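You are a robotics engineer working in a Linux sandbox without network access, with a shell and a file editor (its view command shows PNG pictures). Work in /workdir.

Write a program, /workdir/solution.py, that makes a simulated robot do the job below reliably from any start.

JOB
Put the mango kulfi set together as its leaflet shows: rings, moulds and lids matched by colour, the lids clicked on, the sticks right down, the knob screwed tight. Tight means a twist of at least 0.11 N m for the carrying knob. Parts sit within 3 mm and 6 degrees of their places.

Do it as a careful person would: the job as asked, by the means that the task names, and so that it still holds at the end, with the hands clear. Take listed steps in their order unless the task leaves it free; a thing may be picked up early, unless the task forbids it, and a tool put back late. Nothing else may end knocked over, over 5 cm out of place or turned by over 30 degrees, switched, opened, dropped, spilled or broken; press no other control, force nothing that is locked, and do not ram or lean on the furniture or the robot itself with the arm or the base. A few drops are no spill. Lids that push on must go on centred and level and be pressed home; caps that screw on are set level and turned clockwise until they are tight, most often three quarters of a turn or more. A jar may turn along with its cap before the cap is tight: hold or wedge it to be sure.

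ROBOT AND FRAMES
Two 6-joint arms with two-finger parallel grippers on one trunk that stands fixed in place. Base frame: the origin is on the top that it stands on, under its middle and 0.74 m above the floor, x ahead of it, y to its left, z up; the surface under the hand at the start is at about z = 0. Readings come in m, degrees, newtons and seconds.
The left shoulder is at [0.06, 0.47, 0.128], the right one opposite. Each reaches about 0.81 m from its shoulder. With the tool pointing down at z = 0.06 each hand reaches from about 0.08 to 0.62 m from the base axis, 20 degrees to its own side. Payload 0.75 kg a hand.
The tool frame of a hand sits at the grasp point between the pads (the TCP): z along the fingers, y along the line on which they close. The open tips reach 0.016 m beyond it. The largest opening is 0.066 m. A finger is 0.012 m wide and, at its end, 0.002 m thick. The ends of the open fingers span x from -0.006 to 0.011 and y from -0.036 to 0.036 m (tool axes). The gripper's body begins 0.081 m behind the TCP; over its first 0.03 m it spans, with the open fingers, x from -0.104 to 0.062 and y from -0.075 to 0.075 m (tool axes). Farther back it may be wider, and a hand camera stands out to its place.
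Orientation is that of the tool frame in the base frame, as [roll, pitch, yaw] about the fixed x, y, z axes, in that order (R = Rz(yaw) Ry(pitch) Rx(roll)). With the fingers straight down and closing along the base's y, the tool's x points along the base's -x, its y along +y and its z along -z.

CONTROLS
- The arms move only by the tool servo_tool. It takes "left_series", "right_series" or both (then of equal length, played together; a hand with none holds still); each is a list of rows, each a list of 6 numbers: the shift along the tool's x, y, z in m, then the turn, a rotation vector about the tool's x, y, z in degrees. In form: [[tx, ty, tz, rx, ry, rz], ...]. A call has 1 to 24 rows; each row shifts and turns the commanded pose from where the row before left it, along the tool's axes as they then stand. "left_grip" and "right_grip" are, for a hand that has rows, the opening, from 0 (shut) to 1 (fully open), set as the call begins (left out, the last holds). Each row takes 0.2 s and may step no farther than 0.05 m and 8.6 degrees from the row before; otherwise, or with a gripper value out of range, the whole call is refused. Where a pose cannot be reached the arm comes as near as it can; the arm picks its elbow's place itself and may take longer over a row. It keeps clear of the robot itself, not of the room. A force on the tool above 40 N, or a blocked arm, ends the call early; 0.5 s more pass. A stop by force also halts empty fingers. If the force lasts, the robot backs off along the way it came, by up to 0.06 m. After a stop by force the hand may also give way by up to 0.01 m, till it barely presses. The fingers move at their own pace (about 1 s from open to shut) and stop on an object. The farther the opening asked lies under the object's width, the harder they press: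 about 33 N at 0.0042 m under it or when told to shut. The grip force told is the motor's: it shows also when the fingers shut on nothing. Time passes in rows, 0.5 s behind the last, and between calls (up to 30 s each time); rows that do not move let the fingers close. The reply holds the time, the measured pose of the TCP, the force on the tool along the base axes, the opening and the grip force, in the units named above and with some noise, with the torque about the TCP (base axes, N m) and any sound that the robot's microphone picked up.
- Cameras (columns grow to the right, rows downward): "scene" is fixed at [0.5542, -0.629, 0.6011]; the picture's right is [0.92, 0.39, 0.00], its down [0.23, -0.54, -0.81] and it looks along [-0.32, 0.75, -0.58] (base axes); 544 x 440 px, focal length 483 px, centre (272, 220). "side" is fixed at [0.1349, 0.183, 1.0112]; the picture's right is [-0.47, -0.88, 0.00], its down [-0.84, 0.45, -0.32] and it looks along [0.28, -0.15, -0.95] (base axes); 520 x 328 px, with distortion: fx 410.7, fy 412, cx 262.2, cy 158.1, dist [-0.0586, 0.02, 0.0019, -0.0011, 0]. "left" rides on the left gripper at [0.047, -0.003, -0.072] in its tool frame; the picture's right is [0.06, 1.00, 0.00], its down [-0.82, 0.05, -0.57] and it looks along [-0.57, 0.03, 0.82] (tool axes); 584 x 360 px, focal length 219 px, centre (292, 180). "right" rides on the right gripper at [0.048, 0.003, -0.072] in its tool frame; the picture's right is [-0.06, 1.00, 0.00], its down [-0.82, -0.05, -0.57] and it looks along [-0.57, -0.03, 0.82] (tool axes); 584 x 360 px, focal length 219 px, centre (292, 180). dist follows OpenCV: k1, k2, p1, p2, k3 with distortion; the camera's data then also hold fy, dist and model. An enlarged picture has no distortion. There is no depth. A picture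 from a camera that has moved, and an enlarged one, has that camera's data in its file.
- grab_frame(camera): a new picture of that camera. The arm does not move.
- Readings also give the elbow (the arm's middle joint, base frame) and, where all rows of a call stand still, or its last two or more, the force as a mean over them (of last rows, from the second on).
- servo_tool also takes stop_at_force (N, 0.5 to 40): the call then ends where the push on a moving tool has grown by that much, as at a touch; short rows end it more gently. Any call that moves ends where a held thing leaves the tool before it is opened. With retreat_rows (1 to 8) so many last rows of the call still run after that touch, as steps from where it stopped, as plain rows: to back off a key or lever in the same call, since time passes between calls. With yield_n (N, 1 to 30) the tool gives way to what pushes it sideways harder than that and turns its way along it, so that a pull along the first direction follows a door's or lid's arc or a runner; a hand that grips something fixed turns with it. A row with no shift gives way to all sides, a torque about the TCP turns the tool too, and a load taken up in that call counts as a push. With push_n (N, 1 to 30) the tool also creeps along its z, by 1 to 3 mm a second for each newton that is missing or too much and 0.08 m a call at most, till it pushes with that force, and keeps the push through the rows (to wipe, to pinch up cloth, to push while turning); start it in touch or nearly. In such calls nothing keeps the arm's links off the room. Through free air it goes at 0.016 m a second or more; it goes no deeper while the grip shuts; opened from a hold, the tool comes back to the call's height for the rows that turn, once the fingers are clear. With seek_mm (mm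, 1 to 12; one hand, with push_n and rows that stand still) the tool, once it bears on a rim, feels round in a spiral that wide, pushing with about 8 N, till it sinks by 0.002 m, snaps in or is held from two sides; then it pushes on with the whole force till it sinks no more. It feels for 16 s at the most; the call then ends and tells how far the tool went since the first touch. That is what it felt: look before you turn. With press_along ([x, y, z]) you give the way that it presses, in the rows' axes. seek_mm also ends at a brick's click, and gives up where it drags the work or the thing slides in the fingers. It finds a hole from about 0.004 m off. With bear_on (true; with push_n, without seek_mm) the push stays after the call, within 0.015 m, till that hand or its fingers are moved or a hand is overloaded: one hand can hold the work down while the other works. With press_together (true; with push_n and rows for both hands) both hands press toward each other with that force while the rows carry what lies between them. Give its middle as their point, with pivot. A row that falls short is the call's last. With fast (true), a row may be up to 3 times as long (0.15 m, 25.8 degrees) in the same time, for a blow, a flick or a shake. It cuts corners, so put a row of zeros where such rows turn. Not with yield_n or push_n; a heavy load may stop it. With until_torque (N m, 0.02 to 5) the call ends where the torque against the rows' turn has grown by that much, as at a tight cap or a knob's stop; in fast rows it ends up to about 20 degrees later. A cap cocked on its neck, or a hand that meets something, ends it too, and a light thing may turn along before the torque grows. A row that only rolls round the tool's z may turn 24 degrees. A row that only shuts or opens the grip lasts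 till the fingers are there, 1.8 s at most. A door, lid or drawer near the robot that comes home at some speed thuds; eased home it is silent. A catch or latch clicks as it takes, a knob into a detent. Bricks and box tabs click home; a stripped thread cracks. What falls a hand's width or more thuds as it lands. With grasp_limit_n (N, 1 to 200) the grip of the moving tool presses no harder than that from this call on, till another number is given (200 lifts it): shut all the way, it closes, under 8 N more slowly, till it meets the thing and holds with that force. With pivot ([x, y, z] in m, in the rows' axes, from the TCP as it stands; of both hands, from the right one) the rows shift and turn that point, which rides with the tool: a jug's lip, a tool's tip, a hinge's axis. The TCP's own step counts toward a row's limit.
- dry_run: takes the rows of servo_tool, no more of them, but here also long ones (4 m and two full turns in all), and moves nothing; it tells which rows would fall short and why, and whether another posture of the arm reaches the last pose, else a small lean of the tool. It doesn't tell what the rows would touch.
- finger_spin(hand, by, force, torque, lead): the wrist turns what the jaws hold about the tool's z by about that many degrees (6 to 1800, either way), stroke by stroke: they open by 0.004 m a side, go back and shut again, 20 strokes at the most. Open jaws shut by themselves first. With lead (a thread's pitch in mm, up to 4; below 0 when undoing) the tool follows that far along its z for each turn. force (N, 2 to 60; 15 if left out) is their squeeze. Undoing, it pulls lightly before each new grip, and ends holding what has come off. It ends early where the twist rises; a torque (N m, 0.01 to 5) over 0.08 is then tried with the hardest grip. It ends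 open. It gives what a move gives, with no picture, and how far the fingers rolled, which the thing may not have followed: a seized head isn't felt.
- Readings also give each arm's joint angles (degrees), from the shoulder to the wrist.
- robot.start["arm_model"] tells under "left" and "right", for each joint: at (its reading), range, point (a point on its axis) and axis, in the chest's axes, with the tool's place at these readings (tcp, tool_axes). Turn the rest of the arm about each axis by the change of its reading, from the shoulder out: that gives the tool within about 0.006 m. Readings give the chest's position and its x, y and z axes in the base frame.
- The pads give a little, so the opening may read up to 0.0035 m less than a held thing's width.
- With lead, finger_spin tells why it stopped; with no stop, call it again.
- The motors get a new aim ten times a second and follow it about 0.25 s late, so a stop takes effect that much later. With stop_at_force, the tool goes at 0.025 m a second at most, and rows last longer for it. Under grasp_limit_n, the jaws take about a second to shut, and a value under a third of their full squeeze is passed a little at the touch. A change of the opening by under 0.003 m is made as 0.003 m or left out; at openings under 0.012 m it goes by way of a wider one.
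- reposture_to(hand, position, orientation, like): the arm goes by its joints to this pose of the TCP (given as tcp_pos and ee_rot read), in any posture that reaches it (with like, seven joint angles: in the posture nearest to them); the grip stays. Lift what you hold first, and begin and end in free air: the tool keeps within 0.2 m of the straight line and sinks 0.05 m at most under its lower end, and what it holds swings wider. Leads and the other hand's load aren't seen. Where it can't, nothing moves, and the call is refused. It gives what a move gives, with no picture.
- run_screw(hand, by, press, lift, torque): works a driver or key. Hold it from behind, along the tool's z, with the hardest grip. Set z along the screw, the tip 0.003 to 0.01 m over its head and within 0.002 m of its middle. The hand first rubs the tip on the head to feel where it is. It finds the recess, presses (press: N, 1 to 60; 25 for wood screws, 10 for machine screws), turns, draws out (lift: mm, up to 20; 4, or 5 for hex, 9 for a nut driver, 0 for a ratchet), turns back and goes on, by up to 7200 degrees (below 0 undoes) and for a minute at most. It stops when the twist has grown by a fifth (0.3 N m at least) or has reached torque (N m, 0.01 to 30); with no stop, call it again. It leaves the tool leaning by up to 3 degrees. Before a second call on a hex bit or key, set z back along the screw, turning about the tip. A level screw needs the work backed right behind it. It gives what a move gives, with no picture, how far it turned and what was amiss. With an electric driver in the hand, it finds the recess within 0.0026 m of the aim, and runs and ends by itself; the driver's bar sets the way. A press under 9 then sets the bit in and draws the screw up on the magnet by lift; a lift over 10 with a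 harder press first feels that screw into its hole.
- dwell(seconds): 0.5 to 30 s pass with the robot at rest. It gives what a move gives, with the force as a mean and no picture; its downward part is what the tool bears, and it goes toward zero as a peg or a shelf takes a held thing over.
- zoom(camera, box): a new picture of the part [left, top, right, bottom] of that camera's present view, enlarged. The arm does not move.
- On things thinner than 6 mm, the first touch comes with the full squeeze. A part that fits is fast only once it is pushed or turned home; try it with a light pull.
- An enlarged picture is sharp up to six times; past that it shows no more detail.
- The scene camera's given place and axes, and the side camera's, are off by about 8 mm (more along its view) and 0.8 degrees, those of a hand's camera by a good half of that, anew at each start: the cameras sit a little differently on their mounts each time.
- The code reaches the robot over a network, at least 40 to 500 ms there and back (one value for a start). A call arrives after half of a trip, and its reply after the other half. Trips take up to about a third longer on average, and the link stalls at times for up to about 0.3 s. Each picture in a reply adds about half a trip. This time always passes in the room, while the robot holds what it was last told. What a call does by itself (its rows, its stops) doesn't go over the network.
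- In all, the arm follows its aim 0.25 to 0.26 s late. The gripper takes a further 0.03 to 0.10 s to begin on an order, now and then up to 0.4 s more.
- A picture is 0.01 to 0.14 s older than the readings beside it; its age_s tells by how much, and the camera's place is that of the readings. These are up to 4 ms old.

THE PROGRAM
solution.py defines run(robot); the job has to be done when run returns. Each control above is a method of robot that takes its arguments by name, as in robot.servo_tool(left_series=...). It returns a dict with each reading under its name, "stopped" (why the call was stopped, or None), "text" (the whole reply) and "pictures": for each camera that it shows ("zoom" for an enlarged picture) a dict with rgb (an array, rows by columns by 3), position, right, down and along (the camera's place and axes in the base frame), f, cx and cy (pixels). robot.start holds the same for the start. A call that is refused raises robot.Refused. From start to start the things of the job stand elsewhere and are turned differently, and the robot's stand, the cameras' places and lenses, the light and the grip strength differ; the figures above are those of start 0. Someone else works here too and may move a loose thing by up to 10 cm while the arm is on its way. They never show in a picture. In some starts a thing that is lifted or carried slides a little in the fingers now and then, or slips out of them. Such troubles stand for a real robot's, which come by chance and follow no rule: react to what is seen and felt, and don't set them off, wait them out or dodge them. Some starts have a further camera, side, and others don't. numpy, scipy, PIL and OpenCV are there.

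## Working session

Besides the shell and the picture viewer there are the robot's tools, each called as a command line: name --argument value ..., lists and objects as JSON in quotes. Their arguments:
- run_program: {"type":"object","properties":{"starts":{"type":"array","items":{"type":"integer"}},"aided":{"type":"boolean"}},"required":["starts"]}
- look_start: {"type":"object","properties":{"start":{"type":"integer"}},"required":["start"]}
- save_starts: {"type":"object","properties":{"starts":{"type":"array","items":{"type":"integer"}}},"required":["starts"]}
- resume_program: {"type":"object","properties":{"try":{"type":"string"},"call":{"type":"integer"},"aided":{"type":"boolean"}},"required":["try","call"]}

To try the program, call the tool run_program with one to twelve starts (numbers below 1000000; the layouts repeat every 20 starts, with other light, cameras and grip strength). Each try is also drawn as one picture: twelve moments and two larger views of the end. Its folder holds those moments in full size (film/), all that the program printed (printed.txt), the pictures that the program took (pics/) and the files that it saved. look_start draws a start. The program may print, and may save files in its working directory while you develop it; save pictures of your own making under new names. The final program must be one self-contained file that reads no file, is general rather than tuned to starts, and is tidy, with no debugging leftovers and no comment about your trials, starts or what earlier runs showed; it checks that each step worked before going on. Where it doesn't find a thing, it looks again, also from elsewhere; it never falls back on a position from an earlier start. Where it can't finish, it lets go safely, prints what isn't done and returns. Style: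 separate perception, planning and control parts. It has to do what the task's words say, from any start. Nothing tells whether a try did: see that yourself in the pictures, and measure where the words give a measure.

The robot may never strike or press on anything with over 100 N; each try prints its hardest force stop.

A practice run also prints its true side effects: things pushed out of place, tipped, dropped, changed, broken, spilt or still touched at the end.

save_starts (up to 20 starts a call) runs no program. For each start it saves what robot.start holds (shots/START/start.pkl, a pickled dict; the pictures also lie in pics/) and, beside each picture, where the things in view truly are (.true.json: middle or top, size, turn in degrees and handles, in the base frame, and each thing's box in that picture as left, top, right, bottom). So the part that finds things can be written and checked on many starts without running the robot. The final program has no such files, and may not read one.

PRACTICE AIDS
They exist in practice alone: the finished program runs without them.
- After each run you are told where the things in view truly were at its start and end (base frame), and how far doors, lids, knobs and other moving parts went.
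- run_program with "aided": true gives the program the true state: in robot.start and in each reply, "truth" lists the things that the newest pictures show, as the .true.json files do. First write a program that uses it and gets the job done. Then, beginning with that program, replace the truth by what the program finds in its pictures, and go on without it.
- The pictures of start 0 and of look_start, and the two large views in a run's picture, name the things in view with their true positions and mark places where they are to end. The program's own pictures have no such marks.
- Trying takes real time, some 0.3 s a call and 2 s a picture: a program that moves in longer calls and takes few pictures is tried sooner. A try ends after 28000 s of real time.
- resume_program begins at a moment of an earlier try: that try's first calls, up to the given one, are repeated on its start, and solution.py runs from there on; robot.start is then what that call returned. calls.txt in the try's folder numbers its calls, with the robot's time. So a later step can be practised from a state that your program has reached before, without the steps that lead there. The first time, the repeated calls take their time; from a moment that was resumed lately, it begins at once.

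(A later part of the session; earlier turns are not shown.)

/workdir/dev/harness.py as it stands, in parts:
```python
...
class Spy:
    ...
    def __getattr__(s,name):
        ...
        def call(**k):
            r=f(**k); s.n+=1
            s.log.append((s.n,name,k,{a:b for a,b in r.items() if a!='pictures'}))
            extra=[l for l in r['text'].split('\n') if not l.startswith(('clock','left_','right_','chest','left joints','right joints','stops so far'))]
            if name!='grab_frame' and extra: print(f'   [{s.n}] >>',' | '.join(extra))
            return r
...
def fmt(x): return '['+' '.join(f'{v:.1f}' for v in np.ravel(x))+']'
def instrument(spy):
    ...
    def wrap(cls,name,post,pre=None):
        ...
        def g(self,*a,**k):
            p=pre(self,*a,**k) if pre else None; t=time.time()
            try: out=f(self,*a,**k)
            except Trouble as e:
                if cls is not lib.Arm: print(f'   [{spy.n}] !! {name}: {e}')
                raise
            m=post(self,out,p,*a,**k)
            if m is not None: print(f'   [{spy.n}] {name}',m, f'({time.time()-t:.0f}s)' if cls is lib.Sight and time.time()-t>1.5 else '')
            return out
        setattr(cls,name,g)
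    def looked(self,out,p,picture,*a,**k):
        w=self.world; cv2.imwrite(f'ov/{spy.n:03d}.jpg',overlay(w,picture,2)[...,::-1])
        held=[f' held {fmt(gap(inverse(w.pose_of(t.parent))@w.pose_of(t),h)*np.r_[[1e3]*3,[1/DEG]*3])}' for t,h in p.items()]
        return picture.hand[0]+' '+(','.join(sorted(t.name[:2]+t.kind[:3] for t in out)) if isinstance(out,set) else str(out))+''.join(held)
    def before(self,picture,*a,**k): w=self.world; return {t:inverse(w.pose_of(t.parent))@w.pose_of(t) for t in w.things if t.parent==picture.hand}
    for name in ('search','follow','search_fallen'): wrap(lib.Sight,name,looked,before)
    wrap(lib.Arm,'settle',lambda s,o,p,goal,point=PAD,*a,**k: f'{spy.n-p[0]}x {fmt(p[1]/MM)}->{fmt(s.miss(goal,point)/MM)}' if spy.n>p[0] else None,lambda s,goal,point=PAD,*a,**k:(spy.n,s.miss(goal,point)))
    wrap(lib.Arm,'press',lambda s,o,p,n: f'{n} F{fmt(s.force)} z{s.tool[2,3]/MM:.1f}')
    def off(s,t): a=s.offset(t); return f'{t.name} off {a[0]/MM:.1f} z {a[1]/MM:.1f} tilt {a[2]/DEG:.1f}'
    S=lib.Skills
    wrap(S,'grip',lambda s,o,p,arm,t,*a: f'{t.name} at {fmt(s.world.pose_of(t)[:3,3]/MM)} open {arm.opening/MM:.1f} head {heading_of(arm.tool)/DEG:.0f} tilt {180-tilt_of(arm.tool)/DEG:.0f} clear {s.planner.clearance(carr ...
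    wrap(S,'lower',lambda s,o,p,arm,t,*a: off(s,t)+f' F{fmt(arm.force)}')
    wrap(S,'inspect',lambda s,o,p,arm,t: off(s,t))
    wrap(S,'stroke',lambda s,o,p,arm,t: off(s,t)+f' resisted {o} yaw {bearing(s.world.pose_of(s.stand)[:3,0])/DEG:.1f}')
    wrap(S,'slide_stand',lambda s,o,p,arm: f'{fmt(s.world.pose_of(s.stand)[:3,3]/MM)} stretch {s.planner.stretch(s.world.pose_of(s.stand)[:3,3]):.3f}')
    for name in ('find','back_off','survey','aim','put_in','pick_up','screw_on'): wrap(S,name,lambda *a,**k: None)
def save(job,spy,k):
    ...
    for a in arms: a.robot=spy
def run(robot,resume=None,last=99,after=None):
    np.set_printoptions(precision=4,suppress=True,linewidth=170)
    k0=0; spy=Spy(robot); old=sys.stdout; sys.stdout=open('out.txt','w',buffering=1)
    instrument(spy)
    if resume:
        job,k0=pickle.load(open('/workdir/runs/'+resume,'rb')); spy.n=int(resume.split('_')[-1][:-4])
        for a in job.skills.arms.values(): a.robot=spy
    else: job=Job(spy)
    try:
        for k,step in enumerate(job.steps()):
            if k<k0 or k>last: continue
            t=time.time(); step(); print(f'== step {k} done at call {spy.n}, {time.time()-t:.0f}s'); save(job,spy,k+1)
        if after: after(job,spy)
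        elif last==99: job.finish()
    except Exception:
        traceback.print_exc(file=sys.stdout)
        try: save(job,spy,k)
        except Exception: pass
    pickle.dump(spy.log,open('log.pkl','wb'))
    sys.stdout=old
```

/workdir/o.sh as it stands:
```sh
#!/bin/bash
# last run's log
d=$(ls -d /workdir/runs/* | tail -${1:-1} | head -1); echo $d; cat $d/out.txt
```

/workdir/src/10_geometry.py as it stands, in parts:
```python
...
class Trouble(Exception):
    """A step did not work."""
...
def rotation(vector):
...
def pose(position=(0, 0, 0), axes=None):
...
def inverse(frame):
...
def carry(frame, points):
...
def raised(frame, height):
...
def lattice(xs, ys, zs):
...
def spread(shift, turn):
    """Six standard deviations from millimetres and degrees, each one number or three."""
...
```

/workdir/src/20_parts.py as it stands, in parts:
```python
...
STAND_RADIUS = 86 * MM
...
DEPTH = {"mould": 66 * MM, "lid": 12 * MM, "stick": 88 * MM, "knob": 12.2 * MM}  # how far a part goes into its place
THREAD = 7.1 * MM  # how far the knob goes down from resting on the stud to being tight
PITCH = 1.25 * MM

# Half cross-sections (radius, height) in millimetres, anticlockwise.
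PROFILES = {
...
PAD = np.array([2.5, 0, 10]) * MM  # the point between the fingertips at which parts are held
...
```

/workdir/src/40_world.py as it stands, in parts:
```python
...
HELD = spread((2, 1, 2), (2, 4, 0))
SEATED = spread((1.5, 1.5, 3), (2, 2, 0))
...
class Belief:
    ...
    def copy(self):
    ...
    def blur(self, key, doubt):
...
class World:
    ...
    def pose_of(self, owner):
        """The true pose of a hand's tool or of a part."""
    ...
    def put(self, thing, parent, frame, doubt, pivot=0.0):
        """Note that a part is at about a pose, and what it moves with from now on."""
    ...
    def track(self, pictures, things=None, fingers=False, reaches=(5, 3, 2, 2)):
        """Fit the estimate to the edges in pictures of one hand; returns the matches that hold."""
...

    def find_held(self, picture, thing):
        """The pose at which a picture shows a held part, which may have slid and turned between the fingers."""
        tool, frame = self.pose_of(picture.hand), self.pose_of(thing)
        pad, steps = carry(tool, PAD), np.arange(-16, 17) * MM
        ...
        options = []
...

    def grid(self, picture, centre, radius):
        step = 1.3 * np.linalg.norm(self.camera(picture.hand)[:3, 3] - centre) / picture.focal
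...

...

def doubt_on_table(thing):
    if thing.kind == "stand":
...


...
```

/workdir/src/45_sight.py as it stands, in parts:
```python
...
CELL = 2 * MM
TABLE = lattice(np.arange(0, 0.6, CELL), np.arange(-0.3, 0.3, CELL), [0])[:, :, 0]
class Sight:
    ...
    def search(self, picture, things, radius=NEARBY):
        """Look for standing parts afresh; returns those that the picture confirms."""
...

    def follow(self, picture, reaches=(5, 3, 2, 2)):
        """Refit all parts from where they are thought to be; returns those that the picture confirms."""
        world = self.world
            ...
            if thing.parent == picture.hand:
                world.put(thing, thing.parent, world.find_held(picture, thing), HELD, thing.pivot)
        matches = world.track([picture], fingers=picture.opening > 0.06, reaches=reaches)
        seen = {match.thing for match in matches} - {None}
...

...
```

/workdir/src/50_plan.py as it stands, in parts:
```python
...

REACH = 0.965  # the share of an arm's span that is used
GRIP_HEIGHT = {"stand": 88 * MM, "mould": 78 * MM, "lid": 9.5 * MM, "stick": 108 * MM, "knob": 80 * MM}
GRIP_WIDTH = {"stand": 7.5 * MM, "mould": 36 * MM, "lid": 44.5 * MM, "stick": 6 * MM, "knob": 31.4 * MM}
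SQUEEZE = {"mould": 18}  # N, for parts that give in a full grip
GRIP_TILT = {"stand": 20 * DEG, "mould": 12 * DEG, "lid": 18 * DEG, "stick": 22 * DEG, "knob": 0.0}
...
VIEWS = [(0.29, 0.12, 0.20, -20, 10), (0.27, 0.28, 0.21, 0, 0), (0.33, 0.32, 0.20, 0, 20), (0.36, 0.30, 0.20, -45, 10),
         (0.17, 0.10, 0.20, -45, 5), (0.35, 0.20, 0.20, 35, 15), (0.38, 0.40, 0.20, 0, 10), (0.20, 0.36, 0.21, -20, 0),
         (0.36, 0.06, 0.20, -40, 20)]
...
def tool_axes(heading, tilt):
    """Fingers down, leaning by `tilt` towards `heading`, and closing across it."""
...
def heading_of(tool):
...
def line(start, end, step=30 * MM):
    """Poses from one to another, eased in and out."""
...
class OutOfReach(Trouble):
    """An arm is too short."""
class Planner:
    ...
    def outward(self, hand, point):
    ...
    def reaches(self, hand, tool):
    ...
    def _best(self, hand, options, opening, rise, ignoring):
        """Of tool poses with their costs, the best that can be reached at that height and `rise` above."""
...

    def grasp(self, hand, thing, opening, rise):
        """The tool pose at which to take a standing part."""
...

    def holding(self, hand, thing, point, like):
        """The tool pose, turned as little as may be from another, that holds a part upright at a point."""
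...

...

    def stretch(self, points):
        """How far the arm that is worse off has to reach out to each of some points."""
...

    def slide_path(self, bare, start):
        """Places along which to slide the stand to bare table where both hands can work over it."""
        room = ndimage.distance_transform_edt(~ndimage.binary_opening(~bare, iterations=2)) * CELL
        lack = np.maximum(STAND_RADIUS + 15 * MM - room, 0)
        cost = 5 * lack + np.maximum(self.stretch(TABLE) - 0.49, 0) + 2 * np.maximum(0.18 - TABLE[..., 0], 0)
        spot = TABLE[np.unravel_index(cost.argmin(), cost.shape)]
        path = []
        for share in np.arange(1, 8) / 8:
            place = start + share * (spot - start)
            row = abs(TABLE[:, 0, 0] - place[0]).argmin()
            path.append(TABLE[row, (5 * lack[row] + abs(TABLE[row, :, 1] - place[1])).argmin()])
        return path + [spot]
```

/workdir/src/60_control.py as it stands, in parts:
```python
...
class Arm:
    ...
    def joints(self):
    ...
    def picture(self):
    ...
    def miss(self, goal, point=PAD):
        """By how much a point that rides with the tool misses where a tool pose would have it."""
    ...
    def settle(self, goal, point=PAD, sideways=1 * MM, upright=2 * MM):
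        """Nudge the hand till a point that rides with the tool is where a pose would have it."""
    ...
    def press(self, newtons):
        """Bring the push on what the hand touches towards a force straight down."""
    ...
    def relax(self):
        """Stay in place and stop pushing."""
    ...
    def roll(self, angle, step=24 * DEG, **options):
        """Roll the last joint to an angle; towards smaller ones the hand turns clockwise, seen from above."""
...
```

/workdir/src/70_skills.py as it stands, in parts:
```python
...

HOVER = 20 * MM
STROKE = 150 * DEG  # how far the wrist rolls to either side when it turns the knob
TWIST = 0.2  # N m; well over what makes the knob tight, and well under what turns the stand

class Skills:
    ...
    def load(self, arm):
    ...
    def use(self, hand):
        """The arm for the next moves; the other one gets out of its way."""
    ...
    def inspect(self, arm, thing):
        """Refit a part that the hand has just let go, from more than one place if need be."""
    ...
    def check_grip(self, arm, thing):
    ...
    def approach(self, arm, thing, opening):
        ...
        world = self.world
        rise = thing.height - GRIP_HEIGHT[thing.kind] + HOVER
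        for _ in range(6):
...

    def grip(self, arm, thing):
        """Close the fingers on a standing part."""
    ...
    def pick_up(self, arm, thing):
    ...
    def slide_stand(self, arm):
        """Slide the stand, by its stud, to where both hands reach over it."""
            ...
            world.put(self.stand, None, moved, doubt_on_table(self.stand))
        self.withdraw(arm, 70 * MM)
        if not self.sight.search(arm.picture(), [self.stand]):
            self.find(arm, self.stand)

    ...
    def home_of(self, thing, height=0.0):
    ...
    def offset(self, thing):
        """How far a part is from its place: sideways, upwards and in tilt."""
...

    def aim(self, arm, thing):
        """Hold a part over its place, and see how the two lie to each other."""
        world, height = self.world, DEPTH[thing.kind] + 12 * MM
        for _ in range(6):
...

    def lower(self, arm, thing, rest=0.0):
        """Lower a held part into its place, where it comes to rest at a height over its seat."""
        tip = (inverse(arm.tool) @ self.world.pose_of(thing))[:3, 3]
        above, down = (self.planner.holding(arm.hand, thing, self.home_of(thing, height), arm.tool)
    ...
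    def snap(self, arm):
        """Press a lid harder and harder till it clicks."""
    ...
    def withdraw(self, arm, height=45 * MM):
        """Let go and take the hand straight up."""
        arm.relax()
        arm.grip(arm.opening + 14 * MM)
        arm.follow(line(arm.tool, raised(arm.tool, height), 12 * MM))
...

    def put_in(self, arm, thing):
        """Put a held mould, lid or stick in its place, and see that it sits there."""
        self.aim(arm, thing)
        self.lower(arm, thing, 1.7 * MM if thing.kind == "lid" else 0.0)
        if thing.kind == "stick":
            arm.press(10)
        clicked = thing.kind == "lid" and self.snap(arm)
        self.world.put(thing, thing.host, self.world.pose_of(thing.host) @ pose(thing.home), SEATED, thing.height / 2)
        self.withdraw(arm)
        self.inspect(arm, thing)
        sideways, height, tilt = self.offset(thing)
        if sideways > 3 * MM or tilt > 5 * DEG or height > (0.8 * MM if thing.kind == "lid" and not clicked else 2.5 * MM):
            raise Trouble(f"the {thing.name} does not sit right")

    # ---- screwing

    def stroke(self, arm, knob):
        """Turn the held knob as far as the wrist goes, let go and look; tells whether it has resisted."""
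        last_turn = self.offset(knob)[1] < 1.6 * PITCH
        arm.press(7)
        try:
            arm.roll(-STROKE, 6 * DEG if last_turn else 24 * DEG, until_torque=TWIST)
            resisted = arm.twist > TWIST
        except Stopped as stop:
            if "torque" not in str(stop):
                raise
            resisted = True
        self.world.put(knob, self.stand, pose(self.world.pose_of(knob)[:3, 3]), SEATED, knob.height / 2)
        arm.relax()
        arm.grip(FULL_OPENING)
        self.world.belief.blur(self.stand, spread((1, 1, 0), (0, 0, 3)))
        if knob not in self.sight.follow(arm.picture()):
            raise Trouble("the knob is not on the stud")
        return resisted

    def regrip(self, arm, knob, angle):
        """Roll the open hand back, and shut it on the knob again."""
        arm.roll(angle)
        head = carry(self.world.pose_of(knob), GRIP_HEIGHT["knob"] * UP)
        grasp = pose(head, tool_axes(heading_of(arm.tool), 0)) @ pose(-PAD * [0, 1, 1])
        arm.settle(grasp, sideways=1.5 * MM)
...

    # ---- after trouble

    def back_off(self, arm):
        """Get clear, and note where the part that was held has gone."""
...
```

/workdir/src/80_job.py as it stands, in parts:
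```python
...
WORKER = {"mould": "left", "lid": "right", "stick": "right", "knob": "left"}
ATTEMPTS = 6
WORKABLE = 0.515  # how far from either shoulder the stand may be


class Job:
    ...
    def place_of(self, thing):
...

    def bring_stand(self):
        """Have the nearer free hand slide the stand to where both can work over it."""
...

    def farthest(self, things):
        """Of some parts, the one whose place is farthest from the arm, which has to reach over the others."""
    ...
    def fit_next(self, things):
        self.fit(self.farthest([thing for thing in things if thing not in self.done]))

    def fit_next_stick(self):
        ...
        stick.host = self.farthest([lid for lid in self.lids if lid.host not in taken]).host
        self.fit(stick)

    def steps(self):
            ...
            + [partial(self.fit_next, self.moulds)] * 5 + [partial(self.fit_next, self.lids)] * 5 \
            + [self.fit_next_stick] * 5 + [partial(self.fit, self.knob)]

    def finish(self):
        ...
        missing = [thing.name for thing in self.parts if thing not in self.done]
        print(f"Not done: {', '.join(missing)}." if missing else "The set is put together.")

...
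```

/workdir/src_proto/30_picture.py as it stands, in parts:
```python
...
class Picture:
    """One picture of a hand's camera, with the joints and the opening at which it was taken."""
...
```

```bash
cd /workdir && cat > dev/t8.py <<'E'
from lib import *
import glob
ims=[]
for s in (21,22,23,24):
    job,k=pickle.load(open(f'/workdir/runs/017_start{s}/ck_022.pkl','rb'))
    b=job.skills.sight.bare
    im=np.dstack([b*200]*3).astype(np.uint8)
    path=job.skills.planner.slide_path(b,job.place_of(job.stand))
    for p in path: cv2.circle(im,(int((p[1]+.3)/CELL),int(p[0]/CELL)),2,(0,0,255),-1)
    cv2.circle(im,(int((p[1]+.3)/CELL),int(p[0]/CELL)),43,(0,0,255),1)
    ims.append(im[::-1,::-1])
cv2.imwrite('/workdir/view/a.png',np.hstack(ims))
job,k=pickle.load(open('/workdir/runs/017_start21/ck_103.pkl','rb'))
S=job.skills; t=S.load(S.arms['left']); P=S.planner; ch=job.world.chains['left']
print(ch.shoulder,ch.span,ch.hand_length)
pt=S.home_of(t); tool=P.holding('left',t,pt,pose(axes=tool_axes(P.outward('left',pt),12*DEG))); print(pt,tool,np.linalg.norm(carry(raised(tool,.078),-ch.hand_length*UP)-ch.shoulder))
E
cd dev && python3 t8.py
```

```text
[0.06  0.47  0.128] 0.6058952048581618 0.199726938593671
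[ 0.153 -0.047  0.014] [[-0.172  0.985 -0.034  0.154]
 [ 0.949  0.174  0.262 -0.054]
 [ 0.264  0.013 -0.964  0.101]
 [ 0.     0.     0.     1.   ]] 0.6338251576383099
```

```bash
cd /workdir && sed -n '/step 2 done/,$p' runs/017_start21/out.txt | cut -c1-150 | head -28; ls runs/017_start21/ov; grep -h -B2 "!! grip\|grip .* mould" runs/017_start2[234]/out.txt | grep "settle\|grip" | cut -c1-100
```

```text
== step 2 done at call 63, 56s
   [66] follow l grmou,remou 
   [70] settle 1x [0.7 1.8 -0.5]->[0.7 0.7 1.2] 
   [71] !! grip: the green mould is not held as it should be
   [71] !! pick_up: the green mould is not held as it should be
green mould: the green mould is not held as it should be
   [77] follow l grmou,remou 
   [81] !! grip: the green mould is not held as it should be
   [81] !! pick_up: the green mould is not held as it should be
green mould: the green mould is not held as it should be
   [87] follow l grmou,remou 
   [91] grip green mould at [459.8 403.0 4.0] open 34.6 head -10 tilt 12 clear 19 
   [95] follow l blmou,grlid,grmou,ststa,whlid,yelid held [-35.2 -0.0 0.0 0.8 -27.5 -0.0] 
   [95] !! aim: the left hand has no way to reach [ 0.15 -0.05  0.1 ]
   [95] !! put_in: the left hand has no way to reach [ 0.15 -0.05  0.1 ]
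green mould: the left hand has no way to reach [ 0.15 -0.05  0.1 ]
   [97] !! aim: the left hand has no way to reach [ 0.15 -0.05  0.1 ]
   [97] !! put_in: the left hand has no way to reach [ 0.15 -0.05  0.1 ]
green mould: the left hand has no way to reach [ 0.15 -0.05  0.1 ]
   [99] !! aim: the left hand has no way to reach [ 0.15 -0.05  0.1 ]
   [99] !! put_in: the left hand has no way to reach [ 0.15 -0.05  0.1 ]
green mould: the left hand has no way to reach [ 0.15 -0.05  0.1 ]
   [101] !! aim: the left hand has no way to reach [ 0.15 -0.05  0.1 ]
   [101] !! put_in: the left hand has no way to reach [ 0.15 -0.05  0.1 ]
green mould: the left hand has no way to reach [ 0.15 -0.05  0.1 ]
Traceback (most recent call last):
  File "/workdir/dev/harness.py", line 65, in run
    t=time.time(); step(); print(f'== step {k} done at call {spy.n}, {time.time()-t:.0f}s'); save(job,spy,k+1)
003.jpg
005.jpg
007.jpg
009.jpg
011.jpg
014.jpg
016.jpg
018.jpg
020.jpg
022.jpg
026.jpg
044.jpg
046.jpg
054.jpg
063.jpg
066.jpg
077.jpg
087.jpg
095.jpg
   [51] !! grip: the red mould is not held as it should be
   [61] !! grip: the red mould is not held as it should be
   [71] !! grip: the red mould is not held as it should be
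   [81] settle 1x [-1.1 1.2 -0.2]->[-0.7 1.1 -0.3] 
   [82] grip red mould at [428.4 307.5 4.0] open 34.2 head -24 tilt 12 clear 16 
   [101] grip white mould at [337.7 272.1 4.0] open 34.7 head -35 tilt 12 clear 17 
   [120] grip blue mould at [426.6 229.1 4.0] open 34.7 head -33 tilt 12 clear 72 
   [142] grip yellow mould at [340.2 351.8 4.0] open 34.2 head -23 tilt 12 clear 30 
   [158] !! grip: the green mould is not held as it should be
   [168] !! grip: the green mould is not held as it should be
   [178] grip green mould at [431.7 387.3 4.0] open 34.2 head -13 tilt 12 clear 77 
   [50] grip white mould at [360.8 290.7 4.0] open 34.8 head -31 tilt 12 clear 15 
   [67] grip blue mould at [450.8 251.1 4.0] open 34.6 head -29 tilt 12 clear 15 
   [87] settle 1x [0.7 0.6 -1.6]->[0.6 -0.3 0.1] 
   [88] grip red mould at [450.5 331.1 4.0] open 34.4 head -19 tilt 12 clear 15 
   [107] grip green mould at [450.5 411.5 4.0] open 34.4 head -9 tilt 12 clear 34 
   [126] grip yellow mould at [360.1 371.0 4.0] open 34.4 head -18 tilt 12 clear 32 
   [499] !! grip: the black knob is nowhere to be seen
   [524] !! grip: the black knob is nowhere to be seen
   [549] !! grip: the black knob is nowhere to be seen
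   [54] settle 1x [0.4 2.5 0.3]->[-0.1 1.1 1.4] 
   [55] !! grip: the green mould is not held as it should be
   [87] settle 1x [0.8 1.3 0.5]->[1.1 0.9 1.4] 
   [88] grip green mould at [405.9 427.1 4.0] open 34.5 head -7 tilt 12 clear 20 
   [128] grip yellow mould at [326.2 369.6 4.0] open 34.8 head -21 tilt 12 clear 20 
   [166] grip blue mould at [438.8 270.2 4.0] open 35.0 head -28 tilt 12 clear 19 
   [204] !! grip: the red mould is not held as it should be
   [234] grip red mould at [423.6 348.4 4.0] open 34.7 head -18 tilt 12 clear 30 
   [271] grip white mould at [342.1 291.3 4.0] open 34.7 head -33 tilt 12 clear 38 
```

View /workdir/view/a.png

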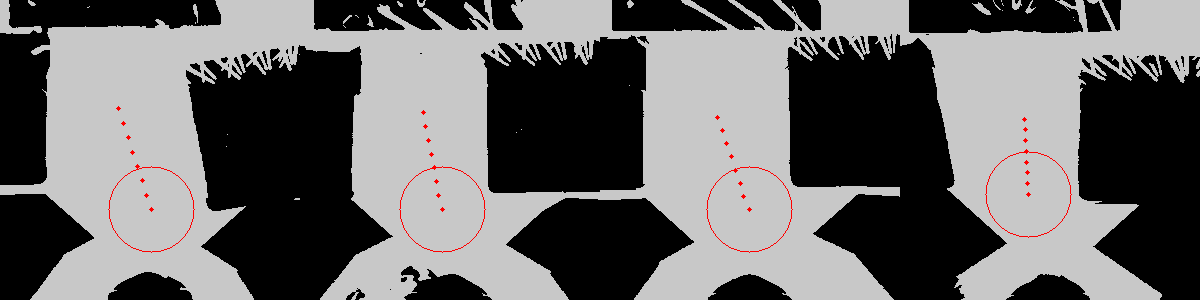

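```bash
cd /workdir && ls runs/017_start21/pics | tail -4; python3 montage.py view/a.png 2 0.6 runs/017_start21/ov/087.jpg runs/017_start21/ov/095.jpg runs/017_start21/ov/054.jpg runs/017_start23/ov/369.jpg
```

```text
109_left.json
109_left.png
118_left.json
118_left.png
```

View /workdir/view/a.png

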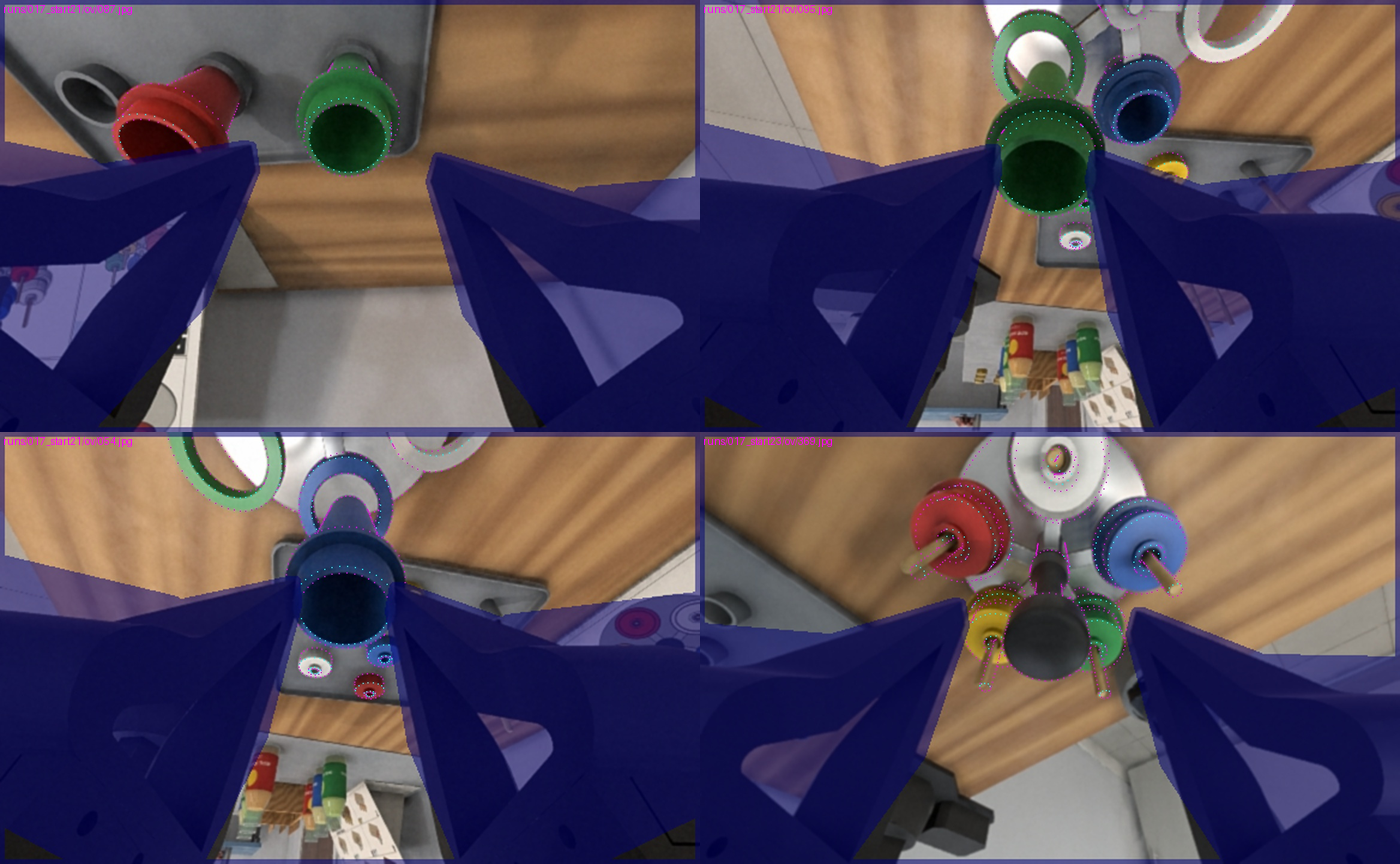

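```bash
cd /workdir
python3 - <<'E'
p='src/40_world.py'; s=open(p).read()
old=s[s.index("    def find_held("):s.index("    def grid(")]
new='''    def find_held(self, picture, thing, count):
        """The likeliest poses of a held part that may have slid and turned between the fingers."""
        tool, frame = self.pose_of(picture.hand), self.pose_of(thing)
        pad, steps, angles = carry(tool, PAD), np.arange(-16, 17) * MM, np.arange(-30, 31, 2) * DEG
        shifts = lattice(steps, [0], steps)[:, 0] @ tool[:3, :3].T
        turned = [pose(pad, rotation(angle * tool[:3, 1])) @ pose(-pad) @ frame for angle in angles]
        scores = np.array([self.scores(picture, thing.body, each, shifts) for each in turned])
        return [pose(shifts[i, j]) @ turned[k] for k, i, j in peaks(scores, 2, count)]

    def try_out(self, picture, thing, frame, doubt):
        """How much of a part a picture confirms if it is fitted from a pose, and where it then is; changes nothing."""
        kept = self.belief, thing.seat
        self.belief = self.belief.copy()
        self.put(thing, thing.parent, frame, doubt, thing.pivot)
        support = sum(match.support for match in self.track([picture], [thing]))
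        fitted = inverse(self.pose_of(thing.parent)) @ self.pose_of(thing)
        self.belief, thing.seat = kept
        return support, self.pose_of(thing.parent) @ fitted

'''
s=s.replace(old,new)
s=s.replace('''def doubt_on_table(thing):''','''def peaks(scores, reach, count):
    """The indices of the highest local maxima of an array, best first."""
    places = np.argwhere((scores == ndimage.maximum_filter(scores, 2 * reach + 1)) & (scores > 0))
    return places[np.argsort(-scores[tuple(places.T)])[:count]]


def doubt_on_table(thing):''')
open(p,'w').write(s)

p='src/45_sight.py'; s=open(p).read()
s=s.replace('''                world.put(thing, thing.parent, world.find_held(picture, thing), HELD, thing.pivot)
''','''                self._refit_held(picture, thing)
''')
s=s.replace('''    def follow(self''','''    def _refit_held(self, picture, thing):
        """Free a held part, and start it from the pose that the picture bears out best."""
        world = self.world
        best = world.pose_of(thing)
        most = world.try_out(picture, thing, best, HELD)[0] + 0.08
        for frame in world.find_held(picture, thing, 8) if most < 0.93 else ():
            support, frame = world.try_out(picture, thing, frame, HELD)
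            if support > most:
                most, best = support, frame
        world.put(thing, thing.parent, best, HELD, thing.pivot)

    def follow(self''')
open(p,'w').write(s)

p='src/50_plan.py'; s=open(p).read()
s=s.replace('"mould": 78 * MM','"mould": 80 * MM').replace('"mould": 36 * MM','"mould": 35.5 * MM')
s=s.replace('''         (0.17, 0.10, 0.20, -45, 5), (0.35''','''         (0.14, 0.22, 0.20, -65, 0), (0.35''')
s=s.replace('''REACH = 0.965''','''HOVER = 12 * MM  # how far over its place a part is held for a last look
REACH = 0.965''')
old=s[s.index("    def grasp("):s.index("    def holding(")]
new='''    def gripping(self, thing, frame, heading, tilt):
        """The tool pose that grips a part which stands at a frame; the knob goes on the tool's own axis."""
        return pose(carry(frame, GRIP_HEIGHT[thing.kind] * UP), tool_axes(heading, tilt)) \\
            @ pose(-PAD * [thing.kind != "knob", 1, 1])

    def least_tilt(self, hand, thing):
        """How far the hand has to lean on a part to bring it over its place."""
        if thing.host is None:
            return GRIP_TILT[thing.kind]
        over = pose(carry(self.world.pose_of(thing.host), thing.home) + (DEPTH[thing.kind] + HOVER + 10 * MM) * UP)
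        for tilt in GRIP_TILT[thing.kind] + np.arange(1 if thing.kind == "knob" else 4) * 5 * DEG:
            if self.reaches(hand, self.gripping(thing, over, self.outward(hand, over[:3, 3]), tilt)):
                return tilt
        raise OutOfReach(f"the {hand} hand cannot reach the place of the {thing.name}")

    def grasp(self, hand, thing, opening, rise):
        """The tool pose at which to take a standing part."""
        frame, tilt = self.world.pose_of(thing), self.least_tilt(hand, thing)
        heading = self.outward(hand, frame[:3, 3])
        options = [(abs(turn) / 20 + more / 2, self.gripping(thing, frame, heading + turn * DEG, tilt + more * DEG))
                   for turn in range(-75, 76, 15) for more in (0, 5, 10, 15, 20)]
        return self._best(hand, options, opening, rise, [thing])

'''
s=s.replace(old,new)
old=s[s.index("    def stretch("):]
new='''    def slide_path(self, bare, start):
        """Places along which to slide the stand to bare table where both hands can work over it."""
        room = ndimage.distance_transform_edt(~ndimage.binary_opening(~bare, iterations=2)) * CELL
        lack = np.maximum(STAND_RADIUS + 15 * MM - room, 0)
        cost = 5 * lack + 2 * np.maximum(0.18 - TABLE[..., 0], 0)
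        for hand, limit in COMFORT.items():
            cost += np.maximum(np.linalg.norm((TABLE - self.world.chains[hand].shoulder)[..., :2], axis=-1) - limit, 0)
        spot = TABLE[np.unravel_index(cost.argmin(), cost.shape)]
        path = []
        for share in np.arange(1, 8) / 8:
            place = start + share * (spot - start)
            row = abs(TABLE[:, 0, 0] - place[0]).argmin()
            path.append(TABLE[row, (5 * lack[row] + abs(TABLE[row, :, 1] - place[1])).argmin()])
        return path + [spot]
'''
s=s.replace(old,new)
s=s.replace('PAD_UNUSED','')
s=s.replace('''GRIP_HEIGHT =''','''COMFORT = {"left": 0.46, "right": 0.50}  # how far from its shoulder an arm works well over the stand
GRIP_HEIGHT =''',1)
open(p,'w').write(s)

p='src/70_skills.py'; s=open(p).read()
s=s.replace('HOVER = 20 * MM\n','')
s=s.replace('rise = thing.height - GRIP_HEIGHT[thing.kind] + HOVER','rise = thing.height - GRIP_HEIGHT[thing.kind] + 20 * MM')
s=s.replace('DEPTH[thing.kind] + 12 * MM','DEPTH[thing.kind] + HOVER')
s=s.replace('''TWIST = 0.2 ''','''LIGHT = 7  # N; a squeeze that runs the knob down without rocking the stand
TWIST = 0.2 ''')
s=s.replace('''    def lower(self, arm, thing, rest=0.0):
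        """Lower a held part into its place, where it comes to rest at a height over its seat."""
        tip =''','''    def lower(self, arm, thing):
        """Lower a held part into its place till it comes to rest."""
        rest = RESTING.get(thing.kind, 0.0)
        tip =''')
old=s[s.index("    def put_in("):s.index("    # ---- after trouble")]
new='''    def put_in(self, arm, thing):
        """Put a held part in its place, and see that it sits there."""
        self.aim(arm, thing)
        self.lower(arm, thing)
        if thing.kind in ("stick", "knob"):
            arm.press(10)
        clicked = thing.kind == "lid" and self.snap(arm)
        level = THREAD if thing.kind == "knob" else 0.0
        self.note_seated(thing, level)
        self.withdraw(arm)
        self.inspect(arm, thing)
        sideways, height, tilt = self.offset(thing)
        slack = 0.8 * MM if thing.kind == "lid" and not clicked else 2.5 * MM
        if sideways > 3 * MM or tilt > 5 * DEG or height > level + slack:
            raise Trouble(f"the {thing.name} does not sit right")

    # ---- screwing

    def stroke(self, arm, knob, firm, push):
        """Grip the knob, turn it as far as the wrist goes, let go and look; tells whether it has resisted."""
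        world, height = self.world, self.offset(knob)[1]
        arm.roll(STROKE)
        grasp = self.planner.gripping(knob, world.pose_of(knob), heading_of(arm.tool), 0)
        if np.linalg.norm(arm.miss(grasp)) > 5 * MM:
            arm.follow(line(arm.tool, grasp, 6 * MM), stop_at_force=15)
        arm.settle(grasp, PAD * [0, 1, 1])
        arm.grip(0, 200 if firm else LIGHT)
        self.check_grip(arm, knob)
        if push:
            arm.press(5)
        try:
            arm.roll(-STROKE, 6 * DEG if firm else 24 * DEG, until_torque=TWIST)
            resisted = arm.twist > TWIST
        except Stopped as stop:
            if "torque" not in str(stop):
                raise
            resisted = True
        arm.relax()
        arm.grip(FULL_OPENING)
        self.note_seated(knob, max(height - PITCH * STROKE / np.pi, 0))
        world.belief.blur(self.stand, spread((2, 2, 0), (0, 0, 3)))
        self.inspect(arm, knob)
        return resisted

    def tighten(self, arm, knob):
        """Turn the knob, which rests on the stud, till it is tight."""
        firm = False
        for _ in range(16):
            before = self.offset(knob)[1]
            resisted = self.stroke(arm, knob, firm, push=before > THREAD - PITCH / 2)
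            height = self.offset(knob)[1]
            if firm and resisted and height < PITCH:
                return self.withdraw(arm, 50 * MM)
            firm = height < PITCH / 2 or before - height < PITCH / 4
        raise Trouble("the knob does not get tight")

'''
s=s.replace(old,new)
s=s.replace('''    def aim(self, arm''','''    def note_seated(self, thing, height):
        seat = self.world.pose_of(thing.host) @ pose(thing.home + height * UP)
        self.world.put(thing, thing.host, seat, SEATED, thing.height / 2)

    def aim(self, arm''')
s=s.replace('''        self.withdraw(arm, 70 * MM)
''','''        self.withdraw(arm, 70 * MM)
''')
s=s.replace('''arm.grip(arm.opening + 14 * MM)''','''arm.grip(arm.opening + 14 * MM)''')
open(p,'w').write(s)

p='src/20_parts.py'; s=open(p).read()
s=s.replace('''PITCH = 1.25 * MM
''','''PITCH = 1.25 * MM
RESTING = {"lid": 1.7 * MM, "knob": THREAD}  # how far over its seat a part rests till it is pressed or turned
''')
open(p,'w').write(s)

p='src/80_job.py'; s=open(p).read()
s=s.replace('WORKABLE = 0.515  # how far from either shoulder the stand may be\n','')
old=s[s.index("    def bring_stand("):s.index("    def farthest(")]
new='''    def persist(self, action):
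        """Try an action till it works, getting clear after each trouble."""
        skills, too_far = self.skills, False
        for _ in range(ATTEMPTS):
            try:
                if too_far:
                    self.bring_stand()
                return action()
            except Trouble as trouble:
                print(f"Trouble: {trouble}.")
                too_far = isinstance(trouble, OutOfReach)
                skills.back_off(skills.arms[skills.busy])
        raise Trouble("it keeps going wrong")

    def bring_stand(self):
        """Have the nearer free hand slide the stand to where both can work over it."""
        skills = self.skills
        free = [hand for hand, arm in skills.arms.items() if not skills.load(arm)]
        skills.slide_stand(skills.use(min(free, key=lambda hand: np.linalg.norm(
            self.place_of(self.stand) - self.world.chains[hand].shoulder))))

    def fit(self, thing):
        arm = self.skills.use(WORKER[thing.kind])
        if self.skills.load(arm) is not thing:
            self.skills.pick_up(arm, thing)
        self.skills.put_in(arm, thing)
        self.done.append(thing)

    def tighten(self):
        self.skills.tighten(self.skills.use(WORKER["knob"]), self.knob)

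'''
s=s.replace(old,new)
s=s.replace("self.fit(self.farthest([thing for thing in things if thing not in self.done]))","self.persist(partial(self.fit, self.farthest([thing for thing in things if thing not in self.done])))")
s=s.replace("        self.fit(stick)\n","        self.persist(partial(self.fit, stick))\n")
s=s.replace('''for hand in HANDS] \\
''','''for hand in HANDS] + [partial(self.persist, self.bring_stand)] \\
''').replace("[partial(self.fit, self.knob)]","[partial(self.fit_next, [self.knob]), partial(self.persist, self.tighten)]")
open(p,'w').write(s)

p='dev/harness.py'; s=open(p).read()
s=s.replace("def before(self,picture,*a,**k): w=self.world; return {","""def before(self,picture,*a,**k):
        w=self.world
        if not os.path.exists(f'ov/{spy.n:03d}.pkl'): pickle.dump((self,spy.shot,picture.hand,picture.opening),open(f'ov/{spy.n:03d}.pkl','wb'))
        return {""")
s=s.replace("            s.log.append(","            if name=='grab_frame': s.shot=r['pictures'][k['camera']]\n            s.log.append(")
s=s.replace("lambda s,o,p,arm,t: off(s,t)+f' resisted {o} yaw","lambda s,o,p,arm,t,firm,push: f'firm {firm} resisted {o} at {fmt(s.world.pose_of(s.stand)[:2,3]/MM)} yaw")
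s=s.replace("""f'{fmt(s.world.pose_of(s.stand)[:3,3]/MM)} stretch {s.planner.stretch(s.world.pose_of(s.stand)[:3,3]):.3f}')""","""f'{fmt(s.world.pose_of(s.stand)[:3,3]/MM)}')""")
s=s.replace("('find','back_off','survey','aim','put_in','pick_up','screw_on')","('find','back_off','survey','aim')")
s=s.replace("                if cls is not lib.Arm: print(f'   [{spy.n}] !! {name}: {e}')\n","                if not getattr(e,'told',0): print(f'   [{spy.n}] !! {name}: {e}'); e.told=1\n")
s=s.replace("job,k0=pickle.load(open('/workdir/runs/'+resume,'rb'));","job,k0=pickle.load(open('/workdir/runs/'+resume,'rb')); k0+=skip;").replace("last=99,after=None","last=99,after=None,skip=0")
open(p,'w').write(s)
E
cat >> dev/lib.py <<'E'
def look(path):
    "state before a logged look: (sight, picture)"
    sight,shot,hand,opening=pickle.load(open(path,'rb'))
    return sight,Picture(shot,hand,sight.world.joints[hand],opening)
E
cat > solution.py <<'E'
import sys; sys.path.insert(0,'/workdir/dev')
import harness
def run(robot): harness.run(robot,resume='017_start23/ck_343.pkl',skip=1)
E
python3 -c "
import sys; sys.path.insert(0,'dev'); import harness"
```

```text
(no output)
```

resume_program --try "017_start23" --call 343

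```text
start 23: the program ran to its end; ended at 933 s after 84 calls; force stops 0; side effects: none; picture: runs/018_start23/film.png
truly, at the start (base frame, m): kulfi stand middle [0.389, 0.072, 0.047], turned 125.0 degrees; red kulfi mould middle [0.45, 0.33, 0.045], turned -90.0 degrees; yellow kulfi mould middle [0.36, 0.37, 0.045], turned -90.0 degrees; green kulfi mould middle [0.45, 0.41, 0.045], turned -90.0 degrees; blue kulfi mould middle [0.45, 0.25, 0.045], turned -90.0 degrees; white kulfi mould middle [0.36, 0.29, 0.045], turned -90.0 degrees; bamboo stick middle [0.457, -0.108, 0.069], turned -89.0 degrees; bamboo stick middle [0.457, -0.153, 0.069], turned -89.0 degrees; bamboo stick middle [0.458, -0.198, 0.069], turned -89.0 degrees; bamboo stick middle [0.459, -0.243, 0.069], turned -89.0 degrees; bamboo stick middle [0.459, -0.288, 0.069], turned -89.0 degrees; red mould lid middle [0.364, -0.28, 0.015], turned -89.0 degrees; yellow mould lid middle [0.362, -0.12, 0.015], turned -89.0 degrees; green mould lid middle [0.277, -0.161, 0.015], turned -89.0 degrees; blue mould lid middle [0.363, -0.2, 0.015], turned -89.0 degrees; white mould lid middle [0.279, -0.241, 0.015], turned -89.0 degrees
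truly, at the end (base frame, m): kulfi stand middle [0.191, 0.002, 0.047], turned 116.0 degrees; red kulfi mould middle [0.242, 0.027, 0.055], turned -145.0 degrees; yellow kulfi mould middle [0.184, 0.056, 0.055], turned -144.0 degrees; green kulfi mould middle [0.136, 0.011, 0.055], turned -163.0 degrees; blue kulfi mould middle [0.165, -0.049, 0.055], turned -140.0 degrees; white kulfi mould middle [0.231, -0.039, 0.055], turned -130.0 degrees; bamboo stick middle [0.184, 0.055, 0.083], turned -37.0 degrees; bamboo stick middle [0.242, 0.027, 0.083], turned -43.0 degrees; bamboo stick middle [0.137, 0.01, 0.083], turned -16.0 degrees; bamboo stick middle [0.231, -0.04, 0.083], turned -48.0 degrees; bamboo stick middle [0.165, -0.049, 0.083], turned -38.0 degrees; red mould lid middle [0.242, 0.027, 0.095], turned -39.0 degrees; yellow mould lid middle [0.184, 0.056, 0.095], turned -90.0 degrees; green mould lid middle [0.136, 0.011, 0.095], turned -63.0 degrees; blue mould lid middle [0.165, -0.049, 0.095], turned -11.0 degrees; white mould lid middle [0.231, -0.039, 0.095], turned -82.0 degrees
```

```bash
cd /workdir && ./o.sh | grep -v " follow " | cut -c1-150; ls runs/018_start23; grep -rl "handle" runs/018_start23 | head
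```

```text
/workdir/runs/018_start23
   [350] grip black knob at [270.2 330.3 4.0] open 30.2 head -33 tilt 0 clear 160 
   [358] settle 3x [-0.1 0.0 2.8]->[0.1 -0.4 0.2] 
   [359] lower black knob off 0.4 z 7.0 tilt 0.1 F[0.3 -2.5 10.5] 
   [360] press 10 F[-1.9 7.3 1.8] z176.7 
   [365] inspect black knob off 1.1 z 6.9 tilt 1.0 
== step 18 done at call 365, 41s
   [369] press 5 F[0.6 -1.7 0.1] z178.2 
   [373] inspect black knob off 1.4 z 6.4 tilt 1.1 
   [373] stroke firm False resisted False at [190.7 1.9] yaw -118.0 
   [375] settle 1x [-0.4 0.8 -3.7]->[-0.2 0.4 -0.3] 
   [380] inspect black knob off 1.1 z 5.3 tilt 1.0 
   [380] stroke firm False resisted False at [190.8 2.0] yaw -118.0 
   [382] settle 1x [0.6 0.1 -2.1]->[-0.8 0.1 -0.2] 
   [387] inspect black knob off 1.0 z 4.4 tilt 0.9 
   [387] stroke firm False resisted False at [191.0 2.0] yaw -118.0 
   [389] settle 1x [0.3 -1.2 -0.3]->[0.3 -1.0 -1.0] 
   [394] inspect black knob off 0.9 z 3.2 tilt 0.7 
   [394] stroke firm False resisted False at [191.0 2.3] yaw -118.0 
   [396] settle 1x [0.2 -0.0 -2.9]->[0.2 -0.2 0.1] 
   [401] inspect black knob off 0.8 z 2.2 tilt 0.5 
   [401] stroke firm False resisted False at [190.8 2.2] yaw -118.1 
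   [407] inspect black knob off 0.6 z 1.1 tilt 0.3 
   [407] stroke firm False resisted False at [191.0 2.4] yaw -118.0 
   [413] inspect black knob off 0.5 z 0.1 tilt 0.3 
   [413] stroke firm False resisted False at [191.0 2.3] yaw -118.0 
   [416] settle 2x [-0.1 0.1 -2.9]->[-0.6 -0.3 -1.6] 
   [418] >> stopped in row 16 (left hand): the torque grew by the amount asked; the commanded pose is now the measured one
   [421] inspect black knob off 0.2 z -0.5 tilt 0.2 
   [421] stroke firm True resisted True at [191.8 2.4] yaw -118.0 
== step 19 done at call 425, 191s
The set is put together.
calls.txt
ck_365.pkl
ck_425.pkl
film
film.png
log.pkl
out.txt
ov
pics
printed.txt
solution.py
```

View /workdir/runs/018_start23/film.png

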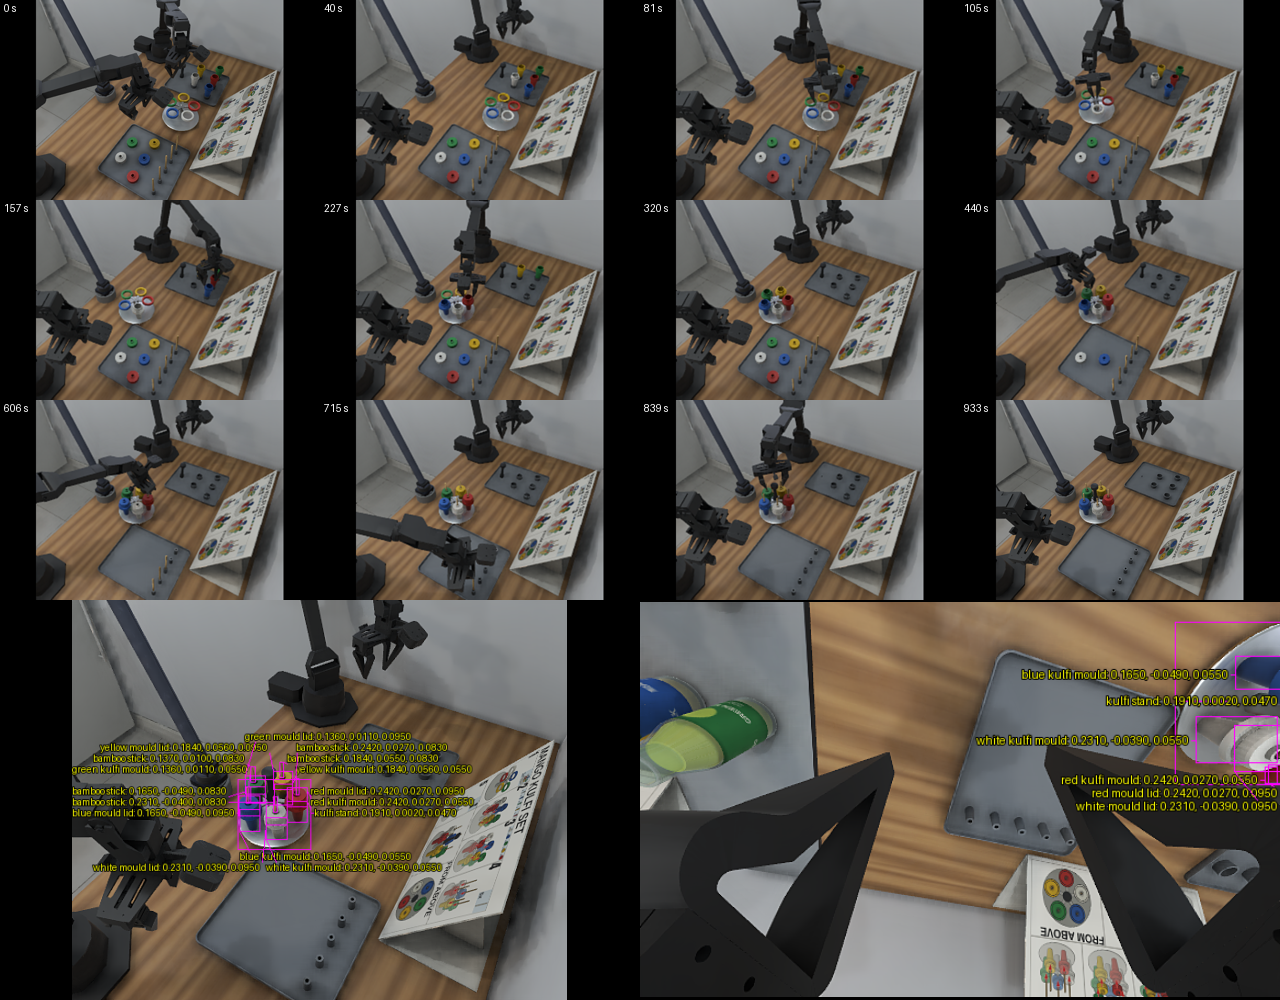

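```bash
cd /workdir && cat > solution.py <<'E'
import sys; sys.path.insert(0,'/workdir/dev')
import harness
from lib import *
def after(job,spy):
    S=job.skills; st=[s for s in job.sticks if s not in job.done][0]
    taken=[t.host for t in job.done if t.kind=='stick']; st.host=[m for m in job.moulds if m not in taken][0]
    arm=S.use('right'); S.pick_up(arm,st); S.aim(arm,st); S.lower(arm,st)
    for n in (5,10,15,20,26,30,34,34): arm.press(n)
    S.note_seated(st,0); S.withdraw(arm); S.inspect(arm,st)
def run(robot): harness.run(robot,resume='017_start23/ck_323.pkl',last=0,after=after)
E
cat > sum.py <<'E'
"compact summary of a batch: python3 sum.py NNN"
import sys,glob,re
for d in sorted(glob.glob(f'/workdir/runs/{sys.argv[1]}_*'),key=lambda d:int(d.split('start')[1])):
    L=open(d+'/out.txt').read().split('\n'); out=[]
    for l in L:
        m=re.search(r'held \[(.*)\]',l)
        odd=('!!' in l or 'Trouble' in l and 'lib.' in l or 'Error' in l or 'Not done' in l or ('>>' in l and 'snap' not in l and 'torque grew' not in l and 'touch' not in l) or 'search_fallen' in l
             or (m and max(abs(float(x)) for x in m.group(1).split()[1:])>2.5) or (' search ' in l and int(re.search(r'\[(\d+)\]',l).group(1))>50) or 'settle 8x' in l)
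        if odd: out.append(re.sub(r'follow (.) \S* held',r'follow \1 held',l.strip())[:170])
    spot=[l for l in L if 'slide_stand' in l][:1]
    steps=[l for l in L if l.startswith('== step')]
    print('#',d.split('/')[-1],'OK' if 'The set is put together.' in L else 'FAIL',steps[-1] if steps else '',spot[0].split('slide_stand')[1] if spot else '')
    n=int(sys.argv[2]) if len(sys.argv)>2 else 8
    for l in out[:n]: print('    ',l)
    if len(out)>n: print('     ...',len(out)-n,'more')
E
```

```text
(no output)
```

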